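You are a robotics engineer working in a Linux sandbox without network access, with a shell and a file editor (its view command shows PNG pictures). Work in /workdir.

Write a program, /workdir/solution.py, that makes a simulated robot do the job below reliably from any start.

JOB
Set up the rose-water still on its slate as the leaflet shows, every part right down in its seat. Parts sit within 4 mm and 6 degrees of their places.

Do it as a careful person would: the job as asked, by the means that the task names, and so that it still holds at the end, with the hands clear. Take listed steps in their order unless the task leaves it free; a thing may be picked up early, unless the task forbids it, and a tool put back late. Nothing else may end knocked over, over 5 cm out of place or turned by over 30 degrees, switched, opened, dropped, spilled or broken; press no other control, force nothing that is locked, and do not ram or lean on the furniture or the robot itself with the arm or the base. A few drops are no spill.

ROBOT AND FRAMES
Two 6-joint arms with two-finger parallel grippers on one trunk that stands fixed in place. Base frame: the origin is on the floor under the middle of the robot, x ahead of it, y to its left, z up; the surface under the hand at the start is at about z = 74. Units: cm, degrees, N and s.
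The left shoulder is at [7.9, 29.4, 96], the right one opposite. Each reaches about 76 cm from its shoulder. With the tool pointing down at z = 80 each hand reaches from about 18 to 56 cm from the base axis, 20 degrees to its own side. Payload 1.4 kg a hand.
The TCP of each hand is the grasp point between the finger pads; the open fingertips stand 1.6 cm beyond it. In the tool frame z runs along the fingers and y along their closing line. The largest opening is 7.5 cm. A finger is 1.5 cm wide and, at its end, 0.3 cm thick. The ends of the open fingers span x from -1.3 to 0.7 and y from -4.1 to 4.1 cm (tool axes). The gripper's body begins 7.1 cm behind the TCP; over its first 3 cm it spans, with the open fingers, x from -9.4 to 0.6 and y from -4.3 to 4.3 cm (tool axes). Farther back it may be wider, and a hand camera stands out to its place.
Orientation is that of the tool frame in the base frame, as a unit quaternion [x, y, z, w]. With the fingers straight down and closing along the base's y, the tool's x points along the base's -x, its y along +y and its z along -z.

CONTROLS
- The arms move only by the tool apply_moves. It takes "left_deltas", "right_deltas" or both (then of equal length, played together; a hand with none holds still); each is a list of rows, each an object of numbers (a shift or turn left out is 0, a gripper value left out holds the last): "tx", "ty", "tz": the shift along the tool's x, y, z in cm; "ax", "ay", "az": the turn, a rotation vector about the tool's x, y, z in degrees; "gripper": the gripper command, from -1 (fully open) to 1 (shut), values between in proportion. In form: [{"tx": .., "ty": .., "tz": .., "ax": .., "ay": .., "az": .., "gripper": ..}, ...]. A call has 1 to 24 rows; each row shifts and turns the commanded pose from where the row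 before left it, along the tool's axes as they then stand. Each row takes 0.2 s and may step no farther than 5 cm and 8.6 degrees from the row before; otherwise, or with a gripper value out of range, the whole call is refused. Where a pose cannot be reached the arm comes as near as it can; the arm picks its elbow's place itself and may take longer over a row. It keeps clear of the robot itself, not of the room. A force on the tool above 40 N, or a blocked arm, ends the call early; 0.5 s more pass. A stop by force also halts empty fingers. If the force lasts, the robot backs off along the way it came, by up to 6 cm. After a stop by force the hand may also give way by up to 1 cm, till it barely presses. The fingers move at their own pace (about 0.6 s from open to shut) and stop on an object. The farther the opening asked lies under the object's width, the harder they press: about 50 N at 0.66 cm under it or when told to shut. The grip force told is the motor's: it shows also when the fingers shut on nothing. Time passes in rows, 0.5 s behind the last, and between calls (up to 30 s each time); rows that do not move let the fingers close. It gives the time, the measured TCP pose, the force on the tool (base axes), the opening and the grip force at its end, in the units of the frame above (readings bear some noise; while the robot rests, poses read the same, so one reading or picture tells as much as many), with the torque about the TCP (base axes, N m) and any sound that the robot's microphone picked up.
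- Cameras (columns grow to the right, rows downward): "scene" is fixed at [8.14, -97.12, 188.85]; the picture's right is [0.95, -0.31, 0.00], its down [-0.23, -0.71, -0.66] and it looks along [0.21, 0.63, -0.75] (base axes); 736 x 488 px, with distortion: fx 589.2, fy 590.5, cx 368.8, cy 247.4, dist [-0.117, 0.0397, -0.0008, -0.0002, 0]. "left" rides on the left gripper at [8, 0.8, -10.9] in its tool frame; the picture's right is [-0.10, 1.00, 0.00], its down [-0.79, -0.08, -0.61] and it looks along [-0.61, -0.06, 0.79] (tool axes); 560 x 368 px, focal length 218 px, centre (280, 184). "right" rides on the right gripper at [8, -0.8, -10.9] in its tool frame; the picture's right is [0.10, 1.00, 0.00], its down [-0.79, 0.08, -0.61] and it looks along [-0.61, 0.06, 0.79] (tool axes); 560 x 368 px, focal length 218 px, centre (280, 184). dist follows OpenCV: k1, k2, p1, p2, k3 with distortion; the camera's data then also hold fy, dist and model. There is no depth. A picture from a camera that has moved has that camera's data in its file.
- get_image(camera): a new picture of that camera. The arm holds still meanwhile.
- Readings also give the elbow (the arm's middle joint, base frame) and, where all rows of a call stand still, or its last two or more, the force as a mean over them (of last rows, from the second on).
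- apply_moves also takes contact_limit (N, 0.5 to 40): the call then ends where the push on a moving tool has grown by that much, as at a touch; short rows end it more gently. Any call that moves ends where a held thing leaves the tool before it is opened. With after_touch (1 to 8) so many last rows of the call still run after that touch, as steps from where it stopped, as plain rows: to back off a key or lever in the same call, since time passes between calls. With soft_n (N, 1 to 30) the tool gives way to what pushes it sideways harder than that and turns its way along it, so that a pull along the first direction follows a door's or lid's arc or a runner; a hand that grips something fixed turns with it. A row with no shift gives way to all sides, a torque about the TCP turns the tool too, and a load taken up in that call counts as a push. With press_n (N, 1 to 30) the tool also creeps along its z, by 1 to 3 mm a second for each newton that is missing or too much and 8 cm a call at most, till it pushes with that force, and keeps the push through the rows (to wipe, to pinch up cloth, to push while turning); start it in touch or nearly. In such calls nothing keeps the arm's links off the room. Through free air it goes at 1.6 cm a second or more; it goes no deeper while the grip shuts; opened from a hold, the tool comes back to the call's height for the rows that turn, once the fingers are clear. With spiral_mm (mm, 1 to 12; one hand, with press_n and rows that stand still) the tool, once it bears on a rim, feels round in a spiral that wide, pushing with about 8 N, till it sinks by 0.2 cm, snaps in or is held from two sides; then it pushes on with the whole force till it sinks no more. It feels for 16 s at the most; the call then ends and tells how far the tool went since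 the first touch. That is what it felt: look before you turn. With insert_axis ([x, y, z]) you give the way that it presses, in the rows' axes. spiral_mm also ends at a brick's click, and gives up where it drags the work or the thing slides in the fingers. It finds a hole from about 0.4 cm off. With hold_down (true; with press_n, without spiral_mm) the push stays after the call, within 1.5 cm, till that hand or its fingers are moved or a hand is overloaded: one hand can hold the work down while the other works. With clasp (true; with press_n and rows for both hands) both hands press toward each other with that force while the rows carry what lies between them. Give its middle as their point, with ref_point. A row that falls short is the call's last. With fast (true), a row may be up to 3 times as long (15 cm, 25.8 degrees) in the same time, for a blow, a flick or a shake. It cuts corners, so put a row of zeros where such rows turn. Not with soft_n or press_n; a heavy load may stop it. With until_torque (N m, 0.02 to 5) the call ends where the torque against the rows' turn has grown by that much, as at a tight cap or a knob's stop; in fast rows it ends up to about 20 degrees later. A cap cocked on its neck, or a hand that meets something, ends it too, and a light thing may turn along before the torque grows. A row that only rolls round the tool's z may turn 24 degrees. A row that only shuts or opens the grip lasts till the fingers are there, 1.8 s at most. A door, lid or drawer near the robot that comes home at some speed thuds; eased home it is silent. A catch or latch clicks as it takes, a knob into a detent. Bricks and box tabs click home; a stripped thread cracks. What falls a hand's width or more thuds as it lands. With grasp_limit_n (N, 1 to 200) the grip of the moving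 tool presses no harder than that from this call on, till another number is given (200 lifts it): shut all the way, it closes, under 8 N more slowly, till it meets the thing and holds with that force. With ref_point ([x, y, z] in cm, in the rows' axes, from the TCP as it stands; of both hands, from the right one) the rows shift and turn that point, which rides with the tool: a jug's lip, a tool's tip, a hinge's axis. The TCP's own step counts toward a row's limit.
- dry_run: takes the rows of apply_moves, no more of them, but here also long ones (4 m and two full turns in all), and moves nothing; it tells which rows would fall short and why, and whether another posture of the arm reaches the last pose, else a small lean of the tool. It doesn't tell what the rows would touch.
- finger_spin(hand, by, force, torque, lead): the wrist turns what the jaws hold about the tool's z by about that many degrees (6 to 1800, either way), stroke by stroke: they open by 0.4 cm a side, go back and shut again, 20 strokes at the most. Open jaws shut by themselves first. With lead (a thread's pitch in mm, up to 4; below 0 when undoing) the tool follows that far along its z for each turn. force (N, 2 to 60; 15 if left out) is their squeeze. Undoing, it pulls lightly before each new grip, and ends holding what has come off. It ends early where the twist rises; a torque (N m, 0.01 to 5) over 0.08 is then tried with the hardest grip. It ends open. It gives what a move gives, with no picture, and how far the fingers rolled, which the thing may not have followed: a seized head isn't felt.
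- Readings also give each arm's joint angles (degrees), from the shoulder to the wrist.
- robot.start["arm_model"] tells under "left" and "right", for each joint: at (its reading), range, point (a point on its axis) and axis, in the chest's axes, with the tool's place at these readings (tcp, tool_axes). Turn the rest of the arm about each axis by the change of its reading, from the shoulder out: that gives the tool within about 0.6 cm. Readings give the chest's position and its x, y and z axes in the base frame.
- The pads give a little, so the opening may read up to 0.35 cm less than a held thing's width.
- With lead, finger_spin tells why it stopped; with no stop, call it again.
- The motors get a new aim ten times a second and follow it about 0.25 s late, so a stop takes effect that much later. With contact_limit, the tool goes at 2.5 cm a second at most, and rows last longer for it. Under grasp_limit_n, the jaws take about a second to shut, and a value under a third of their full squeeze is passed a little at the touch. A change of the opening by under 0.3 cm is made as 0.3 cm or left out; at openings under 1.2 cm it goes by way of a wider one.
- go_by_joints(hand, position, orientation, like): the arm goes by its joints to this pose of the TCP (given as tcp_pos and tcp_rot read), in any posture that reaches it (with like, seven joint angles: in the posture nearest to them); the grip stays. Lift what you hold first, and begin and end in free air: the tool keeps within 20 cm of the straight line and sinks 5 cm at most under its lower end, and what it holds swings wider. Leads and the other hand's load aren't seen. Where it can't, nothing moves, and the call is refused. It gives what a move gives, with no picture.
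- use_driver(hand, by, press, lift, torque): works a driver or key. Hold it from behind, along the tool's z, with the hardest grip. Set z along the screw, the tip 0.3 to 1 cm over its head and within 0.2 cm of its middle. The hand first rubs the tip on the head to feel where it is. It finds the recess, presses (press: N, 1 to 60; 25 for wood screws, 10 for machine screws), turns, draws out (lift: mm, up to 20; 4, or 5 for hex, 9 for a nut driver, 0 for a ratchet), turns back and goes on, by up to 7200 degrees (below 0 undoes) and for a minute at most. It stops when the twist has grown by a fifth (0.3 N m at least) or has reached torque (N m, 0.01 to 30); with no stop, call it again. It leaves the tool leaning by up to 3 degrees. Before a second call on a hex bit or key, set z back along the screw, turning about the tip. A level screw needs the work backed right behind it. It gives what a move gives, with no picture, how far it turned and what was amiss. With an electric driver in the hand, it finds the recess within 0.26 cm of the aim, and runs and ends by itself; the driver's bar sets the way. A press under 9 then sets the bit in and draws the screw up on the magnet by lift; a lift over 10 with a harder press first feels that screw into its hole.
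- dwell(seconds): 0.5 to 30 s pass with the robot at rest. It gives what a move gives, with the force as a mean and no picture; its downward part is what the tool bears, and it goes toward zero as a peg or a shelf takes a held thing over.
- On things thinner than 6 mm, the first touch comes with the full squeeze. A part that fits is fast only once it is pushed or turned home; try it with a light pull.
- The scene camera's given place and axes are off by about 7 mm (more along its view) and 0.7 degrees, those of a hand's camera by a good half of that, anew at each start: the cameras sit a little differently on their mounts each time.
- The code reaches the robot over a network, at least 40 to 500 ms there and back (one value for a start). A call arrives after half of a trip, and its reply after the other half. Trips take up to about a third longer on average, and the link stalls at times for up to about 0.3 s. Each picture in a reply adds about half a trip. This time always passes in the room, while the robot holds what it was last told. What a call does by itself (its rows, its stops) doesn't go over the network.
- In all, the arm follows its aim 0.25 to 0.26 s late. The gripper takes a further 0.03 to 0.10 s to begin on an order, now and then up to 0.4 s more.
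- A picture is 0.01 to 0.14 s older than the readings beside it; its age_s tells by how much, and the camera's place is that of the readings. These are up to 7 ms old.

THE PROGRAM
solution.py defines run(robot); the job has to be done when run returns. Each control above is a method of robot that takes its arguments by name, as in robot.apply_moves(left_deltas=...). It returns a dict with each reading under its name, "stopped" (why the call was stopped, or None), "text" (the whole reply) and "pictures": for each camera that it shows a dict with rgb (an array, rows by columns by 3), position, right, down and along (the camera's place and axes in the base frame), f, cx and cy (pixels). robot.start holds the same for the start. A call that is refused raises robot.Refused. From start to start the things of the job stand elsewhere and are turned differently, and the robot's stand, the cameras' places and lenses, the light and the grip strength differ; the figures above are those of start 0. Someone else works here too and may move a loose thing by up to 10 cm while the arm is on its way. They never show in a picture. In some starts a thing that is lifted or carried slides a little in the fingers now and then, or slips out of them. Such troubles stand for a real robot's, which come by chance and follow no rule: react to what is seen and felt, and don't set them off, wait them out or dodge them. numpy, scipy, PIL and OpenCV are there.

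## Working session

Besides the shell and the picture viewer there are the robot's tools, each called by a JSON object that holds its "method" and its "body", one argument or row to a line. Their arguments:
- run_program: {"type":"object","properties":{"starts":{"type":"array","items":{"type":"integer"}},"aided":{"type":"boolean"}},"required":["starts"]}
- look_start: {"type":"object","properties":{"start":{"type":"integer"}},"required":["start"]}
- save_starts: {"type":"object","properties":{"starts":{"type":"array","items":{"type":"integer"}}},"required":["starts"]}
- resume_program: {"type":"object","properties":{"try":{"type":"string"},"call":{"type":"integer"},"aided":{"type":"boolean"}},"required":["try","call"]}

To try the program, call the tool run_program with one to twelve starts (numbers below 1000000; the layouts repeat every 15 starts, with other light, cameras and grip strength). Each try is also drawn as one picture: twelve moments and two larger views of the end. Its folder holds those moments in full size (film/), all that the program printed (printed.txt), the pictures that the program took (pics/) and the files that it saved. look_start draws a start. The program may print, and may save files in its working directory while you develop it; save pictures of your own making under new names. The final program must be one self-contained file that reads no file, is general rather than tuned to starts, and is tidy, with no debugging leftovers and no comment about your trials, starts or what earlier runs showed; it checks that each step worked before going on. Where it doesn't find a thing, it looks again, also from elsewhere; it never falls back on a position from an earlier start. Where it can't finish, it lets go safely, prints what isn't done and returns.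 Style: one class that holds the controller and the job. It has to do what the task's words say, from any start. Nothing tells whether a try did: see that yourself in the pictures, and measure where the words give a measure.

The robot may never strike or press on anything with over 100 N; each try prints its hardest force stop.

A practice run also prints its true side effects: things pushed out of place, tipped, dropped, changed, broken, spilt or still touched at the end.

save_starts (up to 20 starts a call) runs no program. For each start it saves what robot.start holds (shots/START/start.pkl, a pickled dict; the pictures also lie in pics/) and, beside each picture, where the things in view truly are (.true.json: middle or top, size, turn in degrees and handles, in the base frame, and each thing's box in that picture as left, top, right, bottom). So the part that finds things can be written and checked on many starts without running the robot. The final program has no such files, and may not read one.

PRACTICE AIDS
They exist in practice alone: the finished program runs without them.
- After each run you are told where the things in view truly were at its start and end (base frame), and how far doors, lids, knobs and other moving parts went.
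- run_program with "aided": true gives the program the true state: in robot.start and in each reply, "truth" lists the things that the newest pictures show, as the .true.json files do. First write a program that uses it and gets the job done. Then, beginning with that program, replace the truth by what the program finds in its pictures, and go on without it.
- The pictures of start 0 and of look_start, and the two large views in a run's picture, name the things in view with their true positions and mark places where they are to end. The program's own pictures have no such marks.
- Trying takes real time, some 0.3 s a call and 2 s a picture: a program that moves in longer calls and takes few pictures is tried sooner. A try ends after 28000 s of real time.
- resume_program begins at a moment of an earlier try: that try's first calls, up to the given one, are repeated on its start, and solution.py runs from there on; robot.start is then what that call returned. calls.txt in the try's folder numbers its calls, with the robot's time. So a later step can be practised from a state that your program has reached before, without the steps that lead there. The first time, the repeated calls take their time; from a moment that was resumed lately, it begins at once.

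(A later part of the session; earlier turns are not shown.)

```bash
cd /workdir && cp final_053.py solution.py && ls -la src && sed -n 1,400p final_053.py
```

```text
total 168
drwxr-xr-x  2 agent agent  4096 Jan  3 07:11 .
drwxr-xr-x 10 agent agent  4096 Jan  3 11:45 ..
-rw-r--r--  1 agent agent  9955 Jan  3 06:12 a_geo.py
-rw-r--r--  1 agent agent  5604 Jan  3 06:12 b_models.py
-rw-r--r--  1 agent agent  4841 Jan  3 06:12 c_arm.py
-rw-r--r--  1 agent agent 12831 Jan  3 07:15 d_image.py
-rw-r--r--  1 agent agent  9914 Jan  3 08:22 e_grips.py
-rw-r--r--  1 agent agent  6969 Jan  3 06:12 f_class.py
-rw-r--r--  1 agent agent 11403 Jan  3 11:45 g_see.py
-rw-r--r--  1 agent agent 17584 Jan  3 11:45 h_find.py
-rw-r--r--  1 agent agent 30068 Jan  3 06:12 i_plan.py
-rw-r--r--  1 agent agent  5519 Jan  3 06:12 j_move.py
-rw-r--r--  1 agent agent 18201 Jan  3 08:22 k_job.py
-rw-r--r--  1 agent agent    48 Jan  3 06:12 z_run.py
"""Sets up the rose-water still on its slate in the order of the leaflet.

Every part has a small solid model. The hand cameras' pictures are matched against the models' edges, and one
Kalman filter keeps both the parts' poses and the arms' own errors. A planner picks grasps and paths that keep
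clear of everything seen. Each part is lined up over its seat under both cameras, lowered, let go and checked.
Units are cm and degrees; twists hold cm and radians.
"""
from contextlib import suppress
from functools import partial
from types import SimpleNamespace as Record

import cv2
import numpy as np
from scipy.linalg import block_diag
from scipy.ndimage import maximum_filter1d
from scipy.sparse.csgraph import dijkstra
from scipy.spatial import ConvexHull, cKDTree
from scipy.spatial.transform import Rotation

X, Y, Z = np.eye(3)
inv, norm = np.linalg.inv, np.linalg.norm


# ---------------------------------------------------------------------------------------------------- poses

def unit(v):
    v = np.asarray(v, float)
    return v / np.maximum(norm(v, axis=-1, keepdims=True), 1e-12)


def skew(v):
    return np.cross(np.eye(3), v)


def turn(axis, degrees):
    """The rotation about an axis, or one for each angle of an array."""
    K, a = skew(unit(axis)), np.radians(degrees)[..., None, None]
    return np.eye(3) + np.sin(a) * K + (1 - np.cos(a)) * (K @ K)


def pose(p=(0, 0, 0), R=np.eye(3)):
    p, R = np.asarray(p, float), np.asarray(R)
    T = np.zeros(np.broadcast_shapes(p.shape[:-1], R.shape[:-2]) + (4, 4))
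    T[..., :3, :3], T[..., :3, 3], T[..., 3, 3] = R, p, 1
    return T


def spin(degrees):
    return pose(R=turn(Z, degrees))


def carry(T, points):
    return np.asarray(points, float) @ np.swapaxes(T[..., :3, :3], -1, -2) + T[..., None, :3, 3]


def twist(v, pivot=np.zeros(3)):
    R = Rotation.from_rotvec(v[..., 3:]).as_matrix()
    return pose(v[..., :3] + pivot - R @ pivot, R)


def untwist(T):
    return np.r_[T[:3, 3], Rotation.from_matrix(T[:3, :3]).as_rotvec()]


def adjoint(T):
    R = T[:3, :3]
    return np.block([[R, skew(T[:3, 3]) @ R], [np.zeros((3, 3)), R]])


def angle(a, b):
    return np.degrees(np.arccos(np.clip((unit(a) * unit(b)).sum(-1), -1, 1)))


def grid(*axes):
    return np.stack(np.meshgrid(*axes, indexing='ij'), -1).reshape(-1, len(axes))


def ring(count):
    a = (np.arange(count) + 0.5) * 2 * np.pi / count
    return np.c_[np.cos(a), np.sin(a), np.zeros(count)]


def spread(points, spacing):
    """Indices of a subset of the points that lie about so far apart."""
    return np.unique(np.floor(points / spacing).astype(int), axis=0, return_index=True)[1]


# --------------------------------------------------------------------------------------------------- solids

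def segment_distance(points, a, b):
    d = b - a
    length2 = (d * d).sum(1)
    along = points @ d.T - (a * d).sum(1)
    t = np.clip(along / length2, 0, 1)
    square = (points ** 2).sum(1)[:, None] - 2 * points @ a.T + (a * a).sum(1) - t * (2 * along - t * length2)
    return np.sqrt(np.maximum(square.min(1), 0))


def lathe(paint, profile, at=(0, 0, 0)):
    """A turned solid; the profile lists radius, height, radius, height ... with the outer side going up."""
    a = np.reshape(np.array(profile, float), (-1, 2))
    b, at = np.roll(a, -1, 0), np.array(at, float)
    real = (a[:, 0] > 0) | (b[:, 0] > 0)
    normal = unit((b - a)[:, ::-1] * [1, -1])
    sharp = (normal * np.roll(normal, 1, 0)).sum(1) < 0.85
    creases, hoops, skin = [], [], []
    for i in np.flatnonzero(real):
        if sharp[i] and a[i, 0] > 0:
            c = ring(int(14 + 14 * a[i, 0]))
            creases.append(np.c_[at + c * a[i, 0] + Z * a[i, 1], np.cross(Z, c)])
        j = (i + 1) % len(a)
        first = normal[i] if sharp[i] else unit(normal[i] + normal[i - 1])
        last = normal[i] if sharp[j] else unit(normal[i] + normal[j])
        count = int(norm(b[i] - a[i]) / 0.25 + 0.7)
        for k in range(count):
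            t = (k + 0.5) / count
            (r, z), n = a[i] + t * (b[i] - a[i]), unit(first + t * (last - first))
            if n[0] > 0.05:
                hoops.append(np.r_[at + Z * z, Z, r, n])
            if k % 2 == 0:
                c = ring(int(5 + 11 * r))
                skin.append(np.c_[at + c * r + Z * z, c * n[0] + Z * n[1]])
    step, low = 0.025, np.array([0, a[:, 1].min() - 1.5])
    size = ((a.max(0) + 1.5 - low) / step).astype(int)
    q = low + (grid(*map(np.arange, size)) + 0.5) * step
    slope = (b[:, 0] - a[:, 0]) / np.where(a[:, 1] == b[:, 1], 1, b[:, 1] - a[:, 1])
    crossed = ((a[:, 1] > q[:, 1:]) != (b[:, 1] > q[:, 1:])) & (q[:, :1] < a[:, 0] + (q[:, 1:] - a[:, 1]) * slope)
    table = (segment_distance(q, a[real], b[real]) * (1 - 2 * (crossed.sum(1) % 2))).reshape(size)

    def distance(points):
        r, z = np.hypot(points[:, 0] - at[0], points[:, 1] - at[1]) / step, (points[:, 2] - at[2] - low[1]) / step
        i, j = np.minimum(r, size[0] - 1), np.clip(z, 0, size[1] - 1)
        near, beyond = table[i.astype(int), j.astype(int)], np.hypot(r - i, z - j) * step
        return np.where(beyond > 0, np.sqrt(near ** 2 + beyond * (beyond + 2.9)), near)

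    return Record(paint=paint, creases=creases, hoops=hoops, skin=skin, distance=distance)


def tube(paint, radius, path):
    """A round bar along a path."""
    path = np.reshape(np.array(path, float), (-1, 3))
    run = np.r_[0, np.cumsum(norm(np.diff(path, axis=0), axis=1))]
    centres = np.array([np.interp(np.arange(0.15, run[-1], 0.35), run, c) for c in path.T]).T
    axes = unit(np.gradient(centres, axis=0))
    u = unit(np.cross(axes, [0.61, 0.53, 0.59]))
    normals = [(c * u + s * np.cross(axes, u))[::2] for c, s, _ in ring(6)]
    return Record(paint=paint, creases=[], hoops=[np.r_[c, a, radius, 1, 0] for c, a in zip(centres, axes)],
                  skin=[np.c_[centres[::2] + radius * n, n] for n in normals],
                  distance=lambda points: segment_distance(points, path[:-1], path[1:]) - radius)


def block(paint, corners):
    """The convex solid round the corners."""
    corners = np.reshape(np.array(corners, float), (-1, 3))
    hull = ConvexHull(corners)
    planes = hull.equations
    creases, skin = [], []
    for i, face in enumerate(hull.simplices):
        for k, j in enumerate(hull.neighbors[i]):
            if j > i and planes[i, :3] @ planes[j, :3] < 0.9:
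                a, b = corners[np.delete(face, k)]
                count = int(norm(b - a) ** 0.75 / 0.3) + 1
                t = (np.arange(count)[:, None] + 0.5) / count
                creases.append(np.c_[a + t * (b - a), np.tile(unit(b - a), (count, 1))])
        a, b, c = corners[face]
        count = int(norm(np.cross(b - a, c - a)) ** 0.9) + 1
        w = (np.arange(1, count + 1)[:, None] * [0.7549, 0.5698] + 0.5) % 1
        w = np.where(w.sum(1, keepdims=True) > 1, 1 - w, w)
        skin.append(np.c_[a + w @ [b - a, c - a], np.tile(planes[i, :3], (count, 1))])
    planes = np.unique(planes.round(6), axis=0)
    low, high = corners.min(0), corners.max(0)

    def distance(points):
        d = (points @ planes[:, :3].T + planes[:, 3]).max(1)
        return np.where(d > 0, np.maximum(d, norm(points - np.clip(points, low, high), axis=1)), d)

    return Record(paint=paint, creases=creases, hoops=[], skin=skin, distance=distance)


def box(paint, *spans):
    return block(paint, grid(*spans))


def solid(*pieces):
    """Joins pieces into one body with its sharp edges, smooth hoops, surface points and distance function."""
    def distance(points):
        return np.min([p.distance(points) for p in pieces], axis=0)

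    def gather(field, width):
        rows = [np.vstack(getattr(p, field) + [np.zeros((0, width))]) for p in pieces]
        return np.vstack(rows), np.repeat([p.paint for p in pieces], [len(r) for r in rows])

    creases, hoops, (skin, paint) = gather('creases', 6)[0], gather('hoops', 9)[0], gather('skin', 6)
    outer = distance(skin[:, :3] + 0.05 * skin[:, 3:]) > 0
    cloud = np.vstack([creases[:, :3], skin[outer, :3]])
    low, high = cloud.min(0), cloud.max(0)
    shells = [np.vstack(p.creases + p.skin)[:, :3] for p in pieces]
    return Record(creases=creases, hoops=hoops, skin=skin[outer], paint=paint[outer], distance=distance, cloud=cloud,
                  shells=[points[ConvexHull(points).vertices] for points in shells],
                  low=low, high=high, centre=(low + high) / 2, radius=norm(cloud - (low + high) / 2, axis=1).max())


def outline(body, eye):
    """Points and tangents of the edges that a body could show to an eye given in the body's frame."""
    centre, axis, r, nr, nz = np.split(body.hoops, [3, 6, 7, 8], axis=1)
    height = ((eye - centre) * axis).sum(1, keepdims=True)
    out = eye - centre - height * axis
    cos = (r - nz * height / nr) / np.maximum(norm(out, axis=1, keepdims=True), 1e-6)
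    rows = [body.creases]
    for side in (1, -1):
        radial = cos * unit(out) + side * np.sqrt(np.maximum(1 - cos ** 2, 0)) * np.cross(axis, unit(out))
        points = centre + r * radial
        rows.append(np.c_[points, unit(np.cross(nr * radial + nz * axis, points - eye))][abs(cos[:, 0]) < 1])
    return np.vstack(rows)


def blocked(body, eye, points, margin=0.0):
    """Whether the body, grown by the margin, stands between each point and the eye (all in the body's frame)."""
    far = norm(eye - points, axis=1)
    ray = (eye - points) / far[:, None] + 1e-9
    a, b = (body.low - margin - 0.1 - points) / ray, (body.high + margin + 0.1 - points) / ray
    t, end = np.maximum(np.minimum(a, b).max(1), 0.1), np.minimum(np.maximum(a, b).min(1), far)
    hit = np.zeros(len(points), bool)
    live = np.flatnonzero(t < end)
    while len(live):
        d = body.distance(points[live] + t[live, None] * ray[live]) - margin
        hit[live] = d < -0.02
        t[live] += np.maximum(d, 0.08)
        live = live[~hit[live] & (t[live] < end[live])]
    return hit


# ------------------------------------------------------------------------------------------------ the things

TABLE = 74.0
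SLATE, SOCKETS, STEPPED, DRILLED, LEAFLET = 'slate base', (90, 210, 330), 'stepped rest', 'drilled rest', 'leaflet'
BURNER, BOTTLE, WICK, CONE = 'spirit burner', 'receiving bottle', 'wick holder', 'steel drip cone'
STOVE, TRIPOD, BOILER, POT = 'black stove ring', 'black tripod', 'copper boiler', 'cooler pot'
SIEVE, COIL, COLUMN, HELMET = 'petal sieve', 'cooling coil', 'petal column', 'copper helmet'
PIPE, DIAL = 'vapour pipe', 'dial thermometer'


def make_leaflet():
    """The leaning card and the space behind it; only its face is matched with pictures."""
    wedge = solid(block('white', [(x, y, z) for x in (-21.05, 21.05) for y, z in ((0, 0), (13.9, 26.3), (19, 0))]))
    wedge.creases = wedge.creases[wedge.creases[:, 1] < 0.1 + wedge.creases[:, 2] * 13.9 / 26.3]
    wedge.skin = wedge.skin[wedge.skin[:, 4] < -0.5]
    return wedge


def make_bodies():
    """The solid of each thing, standing upright on its origin."""
    turns = np.linspace(0, 4, 57)
    helix = np.c_[3.35 * np.cos(2 * np.pi * turns), 3.35 * np.sin(2 * np.pi * turns), 3.7 + 1.025 * turns]
    feet = [turn(Z, a) @ X * 4.7 for a in SOCKETS]
    return {
        SLATE: solid(
            box('slate', (-14.95, 14.95), (-7.45, 7.45), (0.4, 1.8)),
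            *[lathe('brass', [r, 1.8, r + 0.3, 1.8, r + 0.3, 2.27, r, 2.27], x * X)
              for r, x in ((5.55, -7.5), (2.8, -7.5), (2.0, 8.5))],
            *[lathe('brass', [.42, 1.8, .8, 1.8, .8, 2.6, .66, 2.6, .42, 2.33], f + 8.5 * X) for f in feet]),
        LEAFLET: make_leaflet(),
        STOVE: solid(lathe('black', [5.15, 0, 5.38, 0, 5.38, 7.75, 5.5, 7.75, 5.5, 8, 5.15, 8])),
        TRIPOD: solid(
            lathe('black', [3.4, 10.8, 5.2, 10.8, 5.2, 11.3, 4.6, 11.3, 4.6, 11.8, 4.3, 11.8, 4.3, 11.3, 3.4, 11.3]),
            *[lathe('black', [0, 0, .32, 0, .32, 10.8, 0, 10.8], f) for f in feet]),
        BOILER: solid(
            lathe('copper', [0, 0, 4.95, 0, 4.95, .8, 5.8, .85, 5.95, 1.3, 6.05, 2.8, 5.85, 4.5, 5.5, 5.55, 5.1, 6,
                             4.4, 6.45, 2.95, 7.1, 2.95, 8.8, 2.7, 8.8, 2.7, 7, 2.25, 7, 2.25, 6.7, 0, 6.7]),
            *[tube('brass', .22, [s * 5.6, -1.4, 4.75, s * 8.05, -1.4, 5.8, s * 8.05, 1.4, 5.8, s * 5.6, 1.4, 4.75])
              for s in (1, -1)]),
        POT: solid(lathe('copper', [.52, 0, 4.12, 0, 4.12, 7.4, 4.2, 7.4, 4.2, 7.6, 3.95, 7.6, 3.95, .3, 1.12, .3,
                                    1.12, 1.4, .72, 1.4, .52, 1.1])),
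        DRILLED: solid(box('wood', (-12.25, 12.25), (-3.5, 3.5), (0, 3.4))),
        STEPPED: solid(box('wood', (-10.2, 10.2), (-2.4, 2.4), (0, 1.8)),
                       box('wood', (-10.2, -5.8), (-2.4, 2.4), (0, 6.8))),
        PIPE: solid(
            lathe('copper', [0, 5, .5, 5, .5, 6.2, .65, 6.2, .65, 10.1, .38, 10.1, .3, 9.9, .3, 8, 0, 8], -8 * X),
            lathe('brass', [0, 6.2, .95, 6.2, .95, 6.55, 0, 6.55], -8 * X),
            tube('copper', .57, [-7.4, 0, 7.66, -4, 0, 8, 6.6, 0, 5.4, 7.6, 0, 4.7, 8, 0, 3.55, 8, 0, 1.75]),
            lathe('brass', [0, 1.2, .95, 1.2, .95, 1.55, 0, 1.55], 8 * X),
            lathe('copper', [0, 0, .5, 0, .5, 1.2, 0, 1.2], 8 * X)),
        HELMET: solid(lathe('copper', [0, 0, 2.6, 0, 2.6, .8, 3.05, .8, 3.05, 1, 2.85, 1, 3.4, 1.8, 3.6, 2.3, 3.6, 2.75,
                                       3.4, 3.3, 2.85, 4.1, 2, 4.7, .95, 5.2, .95, 6.8, .77, 6.8, .62, 6.6, .62, 5.2,
                                       0, 5.2])),
        COLUMN: solid(lathe('copper', [2.35, 0, 2.6, 0, 2.6, .8, 3.05, .8, 3.05, 1, 2.87, 1, 2.87, 5.6, 2.97, 5.6,
                                       2.97, 5.8, 2.68, 5.8, 2.68, 1, 2.35, 1])),
        COIL: solid(
            lathe('copper', [0, 0, .43, 0, .43, 2.6, 0, 2.6]),
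            lathe('brass', [0, 2.6, 1, 2.6, 1, 3.2, 0, 3.2]),
            tube('copper', .35, np.vstack([[0.6, 0, 3.05], helix, [0.6, 0, 8.95]])),
            lathe('brass', [0, 8.9, .65, 8.9, .95, 9.4, .95, 11.8, .78, 11.8, .63, 11.6, .63, 10, 0, 10])),
        BURNER: solid(lathe('brass', [0, 0, 2.7, 0, 2.7, 2.1, 2.55, 2.3, 1.2, 2.6, 1.2, 3.2, .9, 3.2, .78, 3.05,
                                      .78, 2, 0, 2])),
        SIEVE: solid(lathe('copper', [0, 0, 2.6, 0, 2.6, .25, 0, .25]),
                     lathe('brass', [0, .25, .35, .25, .35, 1.55, .6, 1.55, .6, 2.7, .52, 2.8, 0, 2.8])),
        BOTTLE: solid(lathe('glass', [0, 0, 1.88, 0, 1.88, 4.25, .92, 5.4, .92, 6.6, .65, 6.6, .65, 4.5, 0, 4.5])),
        DIAL: solid(lathe('steel', [0, 0, .2, .2, .2, 1.5, .5, 1.5, .5, 2.1, 1.75, 2.1, 1.75, 3.05, 0, 3.05]),
                    lathe('white', [0, 3, 1.62, 3, 1.62, 3.1, 0, 3.1])),
        CONE: solid(lathe('steel', [0, 0, .45, 0, .45, 1.8, 1, 1.8, 1, 2, 2, 3, 2, 3.8, 1.88, 3.8, 1.88, 3.1,
                                    .27, 1.9, 0, 1.9])),
        WICK: solid(lathe('brass', [0, 0, .65, 0, .65, 1, 1.1, 1, 1.1, 1.85, .4, 1.85, .4, 2.3, 0, 2.3]),
                    lathe('white', [0, 2.3, .33, 2.3, .33, 2.9, 0, 2.9])),
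    }


def make_finger(side):
    """One finger in the tool's frame, with its pad at y = 0."""
    cuts = [[(x, side * y, z) for x in across for y in through] for z, across, through in (
        (1.58, (0, .6), (-.08, .21)), (1, (-.67, .68), (-.06, .28)), (-1.3, (-2.92, .68), (.05, .71)),
        (-6.1, (-7.1, .72), (.34, 2.65)))]
    finger = solid(*[block('black', a + b) for a, b in zip(cuts, cuts[1:])])
    finger.creases = finger.creases[(abs(finger.creases[:, 5]) > 0.1) | (finger.creases[:, 2] > 1.5)]
    return finger


# --------------------------------------------------------------------------------------------------- the arms

UPPER_ARM, FOREARM, FOREARM_BEND, WRIST = 26.4, 25.224, 13.76, 7.4
HAND = np.array([4.41, 0, 16.63])
DOWN = np.diag([-1.0, 1, -1])
LOWEST, HIGHEST = np.array([-85, -60, 21, -85, 18, -114]), np.array([85, 112, 168, 85, 162, 114])
STIFFNESS = np.radians([80, 80, 80, 10, 10, 10])
FINGER_BALLS, HAND_BALLS, ARM_BALLS = 54, 79, 88
ARMS_APART = np.array([0, 0, 0, 4.5, 0])  # the robot won't bring its arms closer together than this
DRAG, DRAG_SPREAD = np.array([[0.25, 0.9, 0.5, 0.5, 0.3, 0.35], [0.08, 0.2, 0.3, 0.3, 0.1, 0.1]])


def forward(arm, q):
    """The tool's pose at joint angles q, and a point on each joint's axis and its direction."""
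    q = np.moveaxis(np.asarray(q, float), -1, 0)
    plane = turn(Z, -arm.side * q[0])
    lower = plane @ turn(Y, q[1] + q[2] + q[3] - 180)
    R = lower @ turn(X, arm.side * (q[4] - 90)) @ turn(Z, arm.side * q[5]) @ DOWN
    shoulder = arm.root + 2 * plane[..., 0]
    elbow = shoulder + UPPER_ARM * (plane @ turn(Y, q[1]))[..., 2]
    wrist = elbow + FOREARM * (plane @ turn(Y, q[1] + q[2] - FOREARM_BEND))[..., 2]
    hand = wrist - WRIST * lower[..., 2]
    points = [arm.root + 0 * hand, shoulder, elbow, wrist, hand, hand]
    axes = [-arm.side * plane[..., 2], *[plane[..., 1]] * 3, arm.side * lower[..., 0], -arm.side * R[..., 2]]
    return pose(hand + R @ HAND, R), np.stack(points, -2), np.stack(axes, -2)


def backward(arm, T):
    """The joint angles for tool poses; nan where they are out of reach."""
    R = T[..., :3, :3]
    hand = T[..., :3, 3] - R @ HAND - arm.root
    heading = np.degrees(np.arctan2(hand[..., 1], hand[..., 0]))
    M = turn(Z, -heading) @ R @ DOWN
    pitch = np.arctan2(M[..., 0, 2], M[..., 2, 2]) + np.pi
    out = np.hypot(hand[..., 0], hand[..., 1]) - 2 - WRIST * np.sin(pitch)
    up = hand[..., 2] - WRIST * np.cos(pitch)
    cos = (out ** 2 + up ** 2 - UPPER_ARM ** 2 - FOREARM ** 2) / (2 * UPPER_ARM * FOREARM)
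    bend = np.arccos(np.where(abs(cos) <= 1, cos, np.nan))
    lean = np.degrees(np.arctan2(out, up) - np.arctan2(FOREARM * np.sin(bend), UPPER_ARM + FOREARM * cos))
    elbow = np.degrees(bend) + FOREARM_BEND
    return np.stack([-arm.side * heading, lean, elbow, np.degrees(pitch) - lean - elbow,
                     90 - arm.side * np.degrees(np.arcsin(np.clip(M[..., 1, 2], -1, 1))),
                     arm.side * np.degrees(np.arctan2(M[..., 1, 0], M[..., 1, 1]))], -1)


def burden(arm, q):
    """Roughly the torque of the arm's own weight on each joint, in N m."""
    T, points, axes = forward(arm, q)
    masses = [(points[..., j:j + 2, :].mean(-2), kg, j) for j, kg in ((1, 1.4), (2, 0.9), (3, 0.45))]
    masses.append((points[..., 4, :] + 6 * T[..., :3, 2], 1.0, 4))
    return sum((axes * np.cross(at[..., None, :] - points, -0.0981 * kg * Z)).sum(-1) * (np.arange(6) <= last)
               for at, kg, last in masses)


def tool_turn(heading, pitch, roll=0.0):
    """The tool leaning by pitch from straight down toward a heading, with its camera below."""
    return turn(Z, heading) @ turn(Y, -np.asarray(pitch)) @ DOWN @ turn(Z, roll)


def strain(q):
    """How awkward postures are; inf at the joints' ends."""
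    spare = np.minimum(q - LOWEST, HIGHEST - q)
    cost = (np.maximum(1 - spare / 14, 0) ** 2).sum(-1) + ((q[..., 4] - 90) / 90) ** 2 + (q[..., 5] / 150) ** 2
    cost += 2 * np.maximum(1 - (q[..., 2] - LOWEST[2]) / 28, 0) ** 2
    return np.where((spare > 0).all(-1), cost, np.inf)


def hand_balls(side, width):
    """Balls that fill a hand, in the tool's frame: x, y, z, radius and the gap each should keep."""
    balls = []
    for z in (1.47, 0.8, 0.1, -0.7, -1.5, -2.4, -3.5, -4.8, -6.2):
        r, front, back, gap = (np.interp(-z, [-1.6, 1.5, 6.3], v) for v in
                               ([.13, .38, 1.3], [.62, .7, .7], [-.2, -2.9, -7.1], [.3, .5, 1]))
        balls += [(x, s * (width / 2 + r), z, r, gap) for x in np.linspace(back + r, front - r, 3) for s in (1, -1)]
    balls += [(x, y, -8.5, 1.7, 1.2) for x in (-1, -3.3, -5.6, -7.9) for y in (-3.2, 0, 3.2)]
    balls += [(x, s * y, z, 1, 0.8) for x, y, z in ((-8.7, 3.6, -7.8), (-7.6, width / 2 + 2.3, -7)) for s in (1, -1)]
    balls += [(x, 0.1 * side * x, -13 + 0.15 * x, 0.8, 1.2) for x in (0, 1.5, 3, 4.5, 6, 7.5)]
    return np.array(balls + [(8.6, 0.85 * side, -11.7, 1.45, 1), (-4.4, 0, -12.5, 3.4, 1.5), (-4.4, 0, -16.6, 4.3, 2)])


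def link_balls(joints):
    """Balls along the forearm and the upper arm, given the points on the joints' axes."""
    shares = np.array([(0, 0, 1 - t, t) for t in np.linspace(1, 0, 6)] + [(0, t, 1 - t, 0) for t in (.25, .5, .75)])
    centres = shares @ joints[..., :4, :]
```

```bash
cd /workdir && cat src/h_find.py
```

```text
    # ------------------------------------------------------------------------------------------------ finding

    def prepare(self, view):
        """Gives a view its colours against the table's, and weights for the pixels that nothing known explains."""
        kept, self.x = self.x, self.x.copy()
        self.x[view.arm.at][WANDER] = view.wander
        view.items, self.x = self.stage(view), kept
        if not hasattr(view, 'tint'):
            points = carry(inv(view.T), grid(np.arange(32, 85, 1.5), np.arange(-62, 63, 1.5), [TABLE]))
            points = points[~self.hidden(view, view.items, points)]
            if len(points) > 150:
                view.arm.table.append(np.median(sample(view.rgb, project(view, points)), axis=0))
            view.tint = tint(view.rgb, np.median(view.arm.table, axis=0))
        solids, rests, slate, rings = np.zeros((4, *view.rgb.shape[:2]), np.float32)
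        for key, item in view.items.items():
            for shell in item.body.shells:
                points = carry(item.T, shell)
                pixels = project(view, points[points[:, 2] > 1]).round().clip(-9999, 9999).astype(np.int32)
                if len(pixels) > 2:
                    mask = {SLATE: slate, DRILLED: rests, STEPPED: rests}.get(key, solids)
                    cv2.fillConvexPoly(mask, cv2.convexHull(pixels), 1)
            if key == SLATE:
                points = carry(item.T, item.body.skin[item.body.paint == 'brass', :3])
                rings[tuple(project(view, points[in_frame(view, points)]).round().astype(int).T[::-1])] = 1
        if self.inland is not None:
            top = np.float32(self.inland.reshape(FIELD_SIZE) > 0)
            solids = np.maximum(solids, 1 - cv2.warpPerspective(top, cell_pixels(view, 0), view.rgb.shape[1::-1]))
        solids, rests, slate = (cv2.dilate(mask, np.ones((3, 3))) for mask in (solids, rests, slate))
        view.open = (1 - solids) * (1 - rests)
        view.explained = np.max([solids, rests * paint_share(view, 'wood'), slate * paint_share(view, 'slate'),
                                 cv2.dilate(rings, np.ones((7, 7)))], axis=0)

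    def sights(self, thing, T, views, most=5):
        """The best views of a thing at the pose T, each with the thing's pose from the camera and its edges."""
        sights = []
        centre = middle(thing, T)
        for view in sorted(views, key=lambda view: norm(view.T[:3, 3] - centre)):
            item = Record(key=thing.name, body=thing.body, T=inv(view.T) @ T)
            if len(sights) < most and self.show_edges(view, {**view.items, thing.name: item}, thing.name):
                sights.append((view, item.T, item.edges))
        return sights

    def rate(self, thing, T, views):
        """The share of a thing's edges at the pose T that the views bear out, each within its own small error."""
        found, length = 0, 15
        for sight in self.sights(thing, T, views):
            fit = polish([sight], sigmas(0.003 * norm(sight[1][:3, 3]), 0.1), np.zeros(6))
            found, length = found + fit.merit, length + fit.length
        return found / length

    def refine(self, thing, T, views, shift, free):
        """The pose near T at which a thing's edges fit the views best; unless it is free it stays as it rests."""
        swing = min(45 / thing.body.radius, 9)
        frame = adjoint(pose(thing.body.centre, T[:3, :3].T))
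        yaw = 1 if abs(T[2, 2]) > 0.99 and thing.name not in UNROUND else swing
        play = sigmas(shift / 2, 1.3 * swing) if free else sigmas([shift, shift, 0.15], [0.7, 0.7, yaw])
        covariance = frame @ play @ frame.T
        for scale in (1, 0.4, 0.1) if free else (1, 0.1):
            sights = self.sights(thing, T, views)
            if sights:
                T = T @ twist(match_edges(sights, covariance * scale, self.rng, 700, 1))
        return T

    @staticmethod
    def lying(thing, views, allowed, fallen, only=None):
        """Likely poses of a thing on the bare table by its colours, each with its merit."""
        poses = only or table_poses(thing, fallen)
        tall = 1 if thing.name == LEAFLET else max(carry(T, thing.body.cloud)[:, 2].max() for T in poses)
        volume = paint_volume(views, set(thing.body.paint), int(tall / CELL) + 3)
        fits = np.array([paint_fit(volume, thing.body, T) for T in poses]) * allowed
        least, most = (0.35, 30) if fallen and thing.name in STEPS else (0.5, 6 if thing.name in TIPPY else 3)
        least, guesses = max(0.08, least * fits.max()), []
        while len(guesses) < most and fits.max() > least:
            k, i, j = np.unravel_index(fits.argmax(), fits.shape)
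            guesses.append((fits.max(), pose([*(FIELD_CORNER + CELL * np.array([i, j])), TABLE]) @ poses[k]))
            alike = [angle(T[:3, 2], poses[k][:3, 2]) < 50 for T in poses]
            fits[alike, max(i - 6, 0):i + 7, max(j - 6, 0):j + 7] = 0
        return guesses

    def leaning(self, thing, views):
        """Likely poses of a thing on or against others by its colours, each with its merit."""
        volume, world = paint_volume(views, set(thing.body.paint), 44), self.world()
        cells = np.argwhere((volume > 0.25) & (self.inland.reshape(FIELD_SIZE) > 0))
        seeds = CELLS[0] + CELL * cells[:, [1, 2, 0]]
        room = self.free_space(seeds, world, table=0)
        volume[tuple(cells[room < -0.2].T)] = -0.5
        seeds, guesses = seeds[(room > 0) & (room < 3)], []
        poses, merits = tumble_fit(volume, thing.body, seeds, self.rng) if len(seeds) else ([], np.zeros(0))
        for i in np.argsort(-merits)[:(merits > 0.1).sum()]:
            alike = [norm(middle(thing, T) - middle(thing, poses[i])) < 2.5 and angle(T[:3, 2], poses[i][:3, 2]) < 25
                     for _, T in guesses]
            if len(guesses) < 12 and not any(alike) and -0.8 < self.clearance(thing, poses[i], world, 0) < 1:
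                guesses.append((merits[i], poses[i]))
        return guesses

    def clearance(self, thing, T, world, table=TABLE):
        return self.free_space(carry(T, thing.body.cloud[::3]), world, table=table).min()

    def sunk(self, thing, T):
        """The pose T, moved straight down or up till the thing just bears on what is under it."""
        world, T = self.world(thing.name), pose(Z) @ T
        for _ in range(25):
            T = pose(-(self.clearance(thing, T, world) + 0.05).clip(0, 3) * Z) @ T
        return T

    def guesses(self, thing, views, allowed, fallen):
        """Poses worth trying for a thing, each with its merit and whether the thing is free to tilt there."""
        homes = [self.things[rest].T @ seat for name, rest, seat in STANDS
                 if name == thing.name and self.things[rest].T is not None]
        guesses = [(0.4, T, False) for T in homes]
        if fallen or not homes:
            guesses += [(merit, T, False) for merit, T in self.lying(thing, views, allowed, fallen)]
        if fallen and thing.name in STEPS:
            guesses += [(merit, T, True) for merit, T in self.leaning(thing, views)]
            if STEPS[thing.name].base in self.seated + [SLATE] and self.things[SLATE].T is not None:
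                guesses.append((0.3, self.seat_pose(thing.name), True))
        if thing.name in self.lost:
            leans = [np.zeros(3)] + list(0.4 * ring(6)) * (thing.name in STEPS)
            guesses += [(0.3, self.sunk(thing, self.lost[thing.name] @ twist(np.r_[0, 0, 0, lean], thing.body.centre)),
                         thing.name in STEPS) for lean in leans]
        return guesses

    def offers(self, thing, guesses, views):
        """Each guess fitted to the views and rated, if there is room for it; it ranks lower upside down."""
        for merit, T, free in guesses:
            T = self.refine(thing, T, views, 0.8 + 0.04 * thing.body.radius, free)
            if thing.name in UNROUND:
                spins = T @ spin(np.array(UNROUND[thing.name][1]))
                T = self.refine(thing, max(spins, key=lambda T: self.rate(thing, T, views)), views, 0.25, free)
            if self.has_room(thing, T) and not (free and self.clearance(thing, T, self.world()) > 0.5):
                rating = self.rate(thing, T, views) - 0.02 * (1 - T[2, 2]) - 0.03 * free
                yield Record(thing=thing, T=T, place=middle(thing, T), merit=merit, rating=rating,
                             rank=rating + 0.3 * merit - 0.1 * (T[2, 2] < -0.9))

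    def search(self, things, views, fallen=False):
        """The poses that views offer for things, one for each place, the best borne out first."""
        def best(offers):
            return [offer for offer in sorted(offers, key=lambda offer: -offer.rank) if not any(
                rival.thing is offer.thing and rival.rank > offer.rank and norm(rival.place - offer.place) < 2
                for rival in offers)]

        for view in views:
            self.prepare(view)
        allowed = (self.inland > 1.2) & (fallen | (CELLS[:, 0] < 87)) & (self.free_space(CELLS + Z, self.world()) > 0)
        found = []
        for thing in things:
            guesses = self.guesses(thing, views, allowed.reshape(FIELD_SIZE), fallen)
            offers = best(list(self.offers(thing, guesses, views)))
            for near in offers[:3 * (fallen and thing.body.radius < 4)]:
                turned = [pose([*(near.place - middle(thing, T))[:2], TABLE]) @ T for T in table_poses(thing, fallen)]
                offers += self.offers(thing, [(near.merit, T, False) for T in turned], views)
            found += offers
        return best(found)

    def has_room(self, thing, T):
        return self.clearance(thing, T, self.world(*[rest for name, rest, _ in STANDS if name == thing.name])) > -0.6

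    def accept(self, offer, least):
        """Gives a missing thing an offered pose if that is borne out so well and there is room for it."""
        thing = offer.thing
        if thing.T is None and offer.rating > least and self.has_room(thing, offer.T):
            self.put(thing, offer.T, self.standing(offer.T, 0.3))
            self.lost.pop(thing.name, None)

    @staticmethod
    def standing(T, shift):
        """The covariance of a thing that rests at about the pose T."""
        flat = adjoint(pose(R=T[:3, :3].T))
        upright = T[2, 2] > 0.995 and T[2, 3] < TABLE + 0.4
        return flat @ sigmas([shift, shift, 0.03 if upright else 0.1], [0.15, 0.15, 3] if upright else 2.5) @ flat.T

    def anchor(self, views):
        """Finds the slate while the cameras' true poses are still unknown; tells whether that worked."""
        slate, tries = self.things[SLATE], []
        for view in views:
            self.prepare(view)
            tries += [(merit, view, T) for merit, T in self.lying(slate, [view], True, False)[:1]]
        before, results = self.belief(), [(0.15, self.belief())]
        for _, view, T in sorted(tries, key=lambda t: -t[0])[:3]:
            for flip in (0, 180):
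                self.believe(before)
                self.put(slate, T @ spin(flip), sigmas([7, 7, 0.02], [0.05, 0.05, 5]))
                item = self.stage(view)[SLATE]
                self.learn(skew(unit(inv(item.T)[:3, 3])) @ item.A[:3], np.zeros(3), np.eye(3))
                same_arm = [view] + [other for _, other, _ in tries if other.arm is view.arm][:2]
                seen = [s for s in (self.absorb(other).support.get(SLATE) for other in same_arm) if s]
                borne = sum((s.share - 0.3) * s.length for s in seen) / sum([s.length for s in seen], 100)
                results.append((borne, self.belief()))
        self.believe(max(results, key=lambda result: result[0])[1])
        return slate.T is not None

    def reconcile(self, views):
        """Works out the arms' errors and the things' poses anew from the views, starting from what is known."""
        self.P = block_diag(*[0.25 * part for part in ARM_ERRORS] * 2, np.zeros((len(self.x) - 60,) * 2))
        for thing in self.things.values():
            if thing.T is not None:
                self.put(thing, thing.T, self.standing(thing.T, 0.5))
        for view in sorted(views, key=lambda v: -sum(s.length for key, s in v.support.items() if key in self.things)):
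            self.absorb(view)

    def take_stock(self, views):
        """Finds what isn't known yet in the views, the large things first."""
        if self.things[SLATE].T is None:
            if not self.anchor(views):
                return
            slate = self.things[SLATE].T[:3, 3]
            for view in sorted(views, key=lambda view: angle(view.T[:3, 2], slate - view.T[:3, 3])):
                self.prepare(self.absorb(view))
            self.inland = table_top(views, self.things[SLATE].T[:3, :3])
        for names in ROUNDS + [list(self.things)]:
            wanted = [self.things[name] for name in names if self.things[name].T is None]
            if wanted:
                for offer in self.search(wanted, views):
                    self.accept(offer, 0.4)
                if names is ROUNDS[1] or names is ROUNDS[-1]:
                    self.reconcile(views)

    def inspect(self, target, count, elevations, distances):
        """Views of a place from several sides."""
        views = []
        for arm in sorted(self.arms, key=lambda arm: norm(arm.root - target)):
            if len(views) < count:
                self.park(self.other(arm))
                if not arm.held:
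                    self.open_to(arm, 0.4)
                ranges = np.add(distances, 18 * bool(arm.held))
                for q in self.viewpoints(arm, target, elevations, ranges, self.other_balls(arm))[:60]:
                    eye = (self.posture(arm, q)[0] @ arm.mount)[:3, 3]
                    if len(views) < count and all(angle(eye - target, view.T[:3, 3] - target) > 20 for view in views):
                        path = self.route(arm, q)
                        if path is not None:
                            self.follow(arm, path)
                            views.append(self.look(arm))
        return views

    def missing(self):
        return [t for name, t in self.things.items() if t.T is None and (name in STEPS or name in self.lost)]

    def strays(self):
        """The loose things that pictures have failed to show in their places."""
        return [thing for name, thing in self.things.items()
                if thing.T is not None and thing.misses > 1 and not thing.holder and name not in self.seated + [SLATE]]

    def sweep(self, swerve):
        """Views of the whole table from the free hands."""
        views = []
        for arm in (arm for arm in self.arms if not arm.held):
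            self.park(self.other(arm))
            self.open_to(arm, 0.4)
            for heading, *spot in SURVEY:
                self.travel(arm, self.around_root(arm, heading + swerve, *spot))
                views.append(self.shoot(arm) if self.inland is None else self.look(arm))
        return views

    def survey(self):
        """Looks over the whole table, and again from elsewhere for what that doesn't show."""
        views = []
        for swerve in (0, 9):
            if self.inland is None:
                views += self.sweep(swerve)
                self.take_stock(views)
        if self.inland is None:
            raise Setback('the slate is nowhere to be seen')
        self.comb(views, [None])

    def comb(self, views, places):
        """Looks round some places, then all over the table, and closely at what is likely, till nothing is missing.

        The place None stands for a sweep of the whole table, unless there are views and no other places.
        """
        tried = []
        for place in places + list(grid([72, 45], [-30, 30, 0, -55, 55], [TABLE])):
            if not self.missing():
                return
            if place is not None:
                views += self.inspect(np.r_[place[:2], TABLE + 2], 4, [58, 45, 70], [30, 36, 44])
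            elif len(places) > 1 or not views:
                views += self.sweep(0)
            for again in (True, True, False):
                del views[:-MOST_VIEWS]
                offers = self.search(self.missing(), views, fallen=True)
                for offer in offers:
                    inspected = any(norm(offer.place - near) < 4 for near in tried)
                    self.accept(offer, 0.58 if not inspected else 0.44 if offer.rank < 0.5 else 0.37)
                likely = [offer.place for offer in offers if offer.thing.T is None and offer.rating > 0.15
                          and all(norm(offer.place - near) > 4 for near in tried)]
                if not (likely and again):
                    break
                tried.append(likely[0])
                views += self.inspect(likely[0], 3, [50, 35, 65, 80], [19, 23, 28, 36])

    def lose(self, thing):
        self.lost[thing.name], thing.T = thing.T, None

    def find_lost(self, wanted):
        """Looks for a missing wanted thing and for those that aren't where they were, once they've stopped rolling."""
        for attempt in range(4):
            strays = self.strays()
            if not strays and (wanted is None or wanted.T is not None or attempt > 1):
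                return
            for thing in strays:
                self.lose(thing)
            self.robot.dwell(seconds=10)
            places = np.array([middle(self.things[name], T) for name, T in self.lost.items()]).reshape(-1, 3)
            self.comb([], list(places[spread(places * [1, 1, 0], 15)]) + [None])
            for name in set(self.lost) - set(STEPS):
                self.put(self.things[name], self.lost.pop(name), sigmas(0.3, 1))
```

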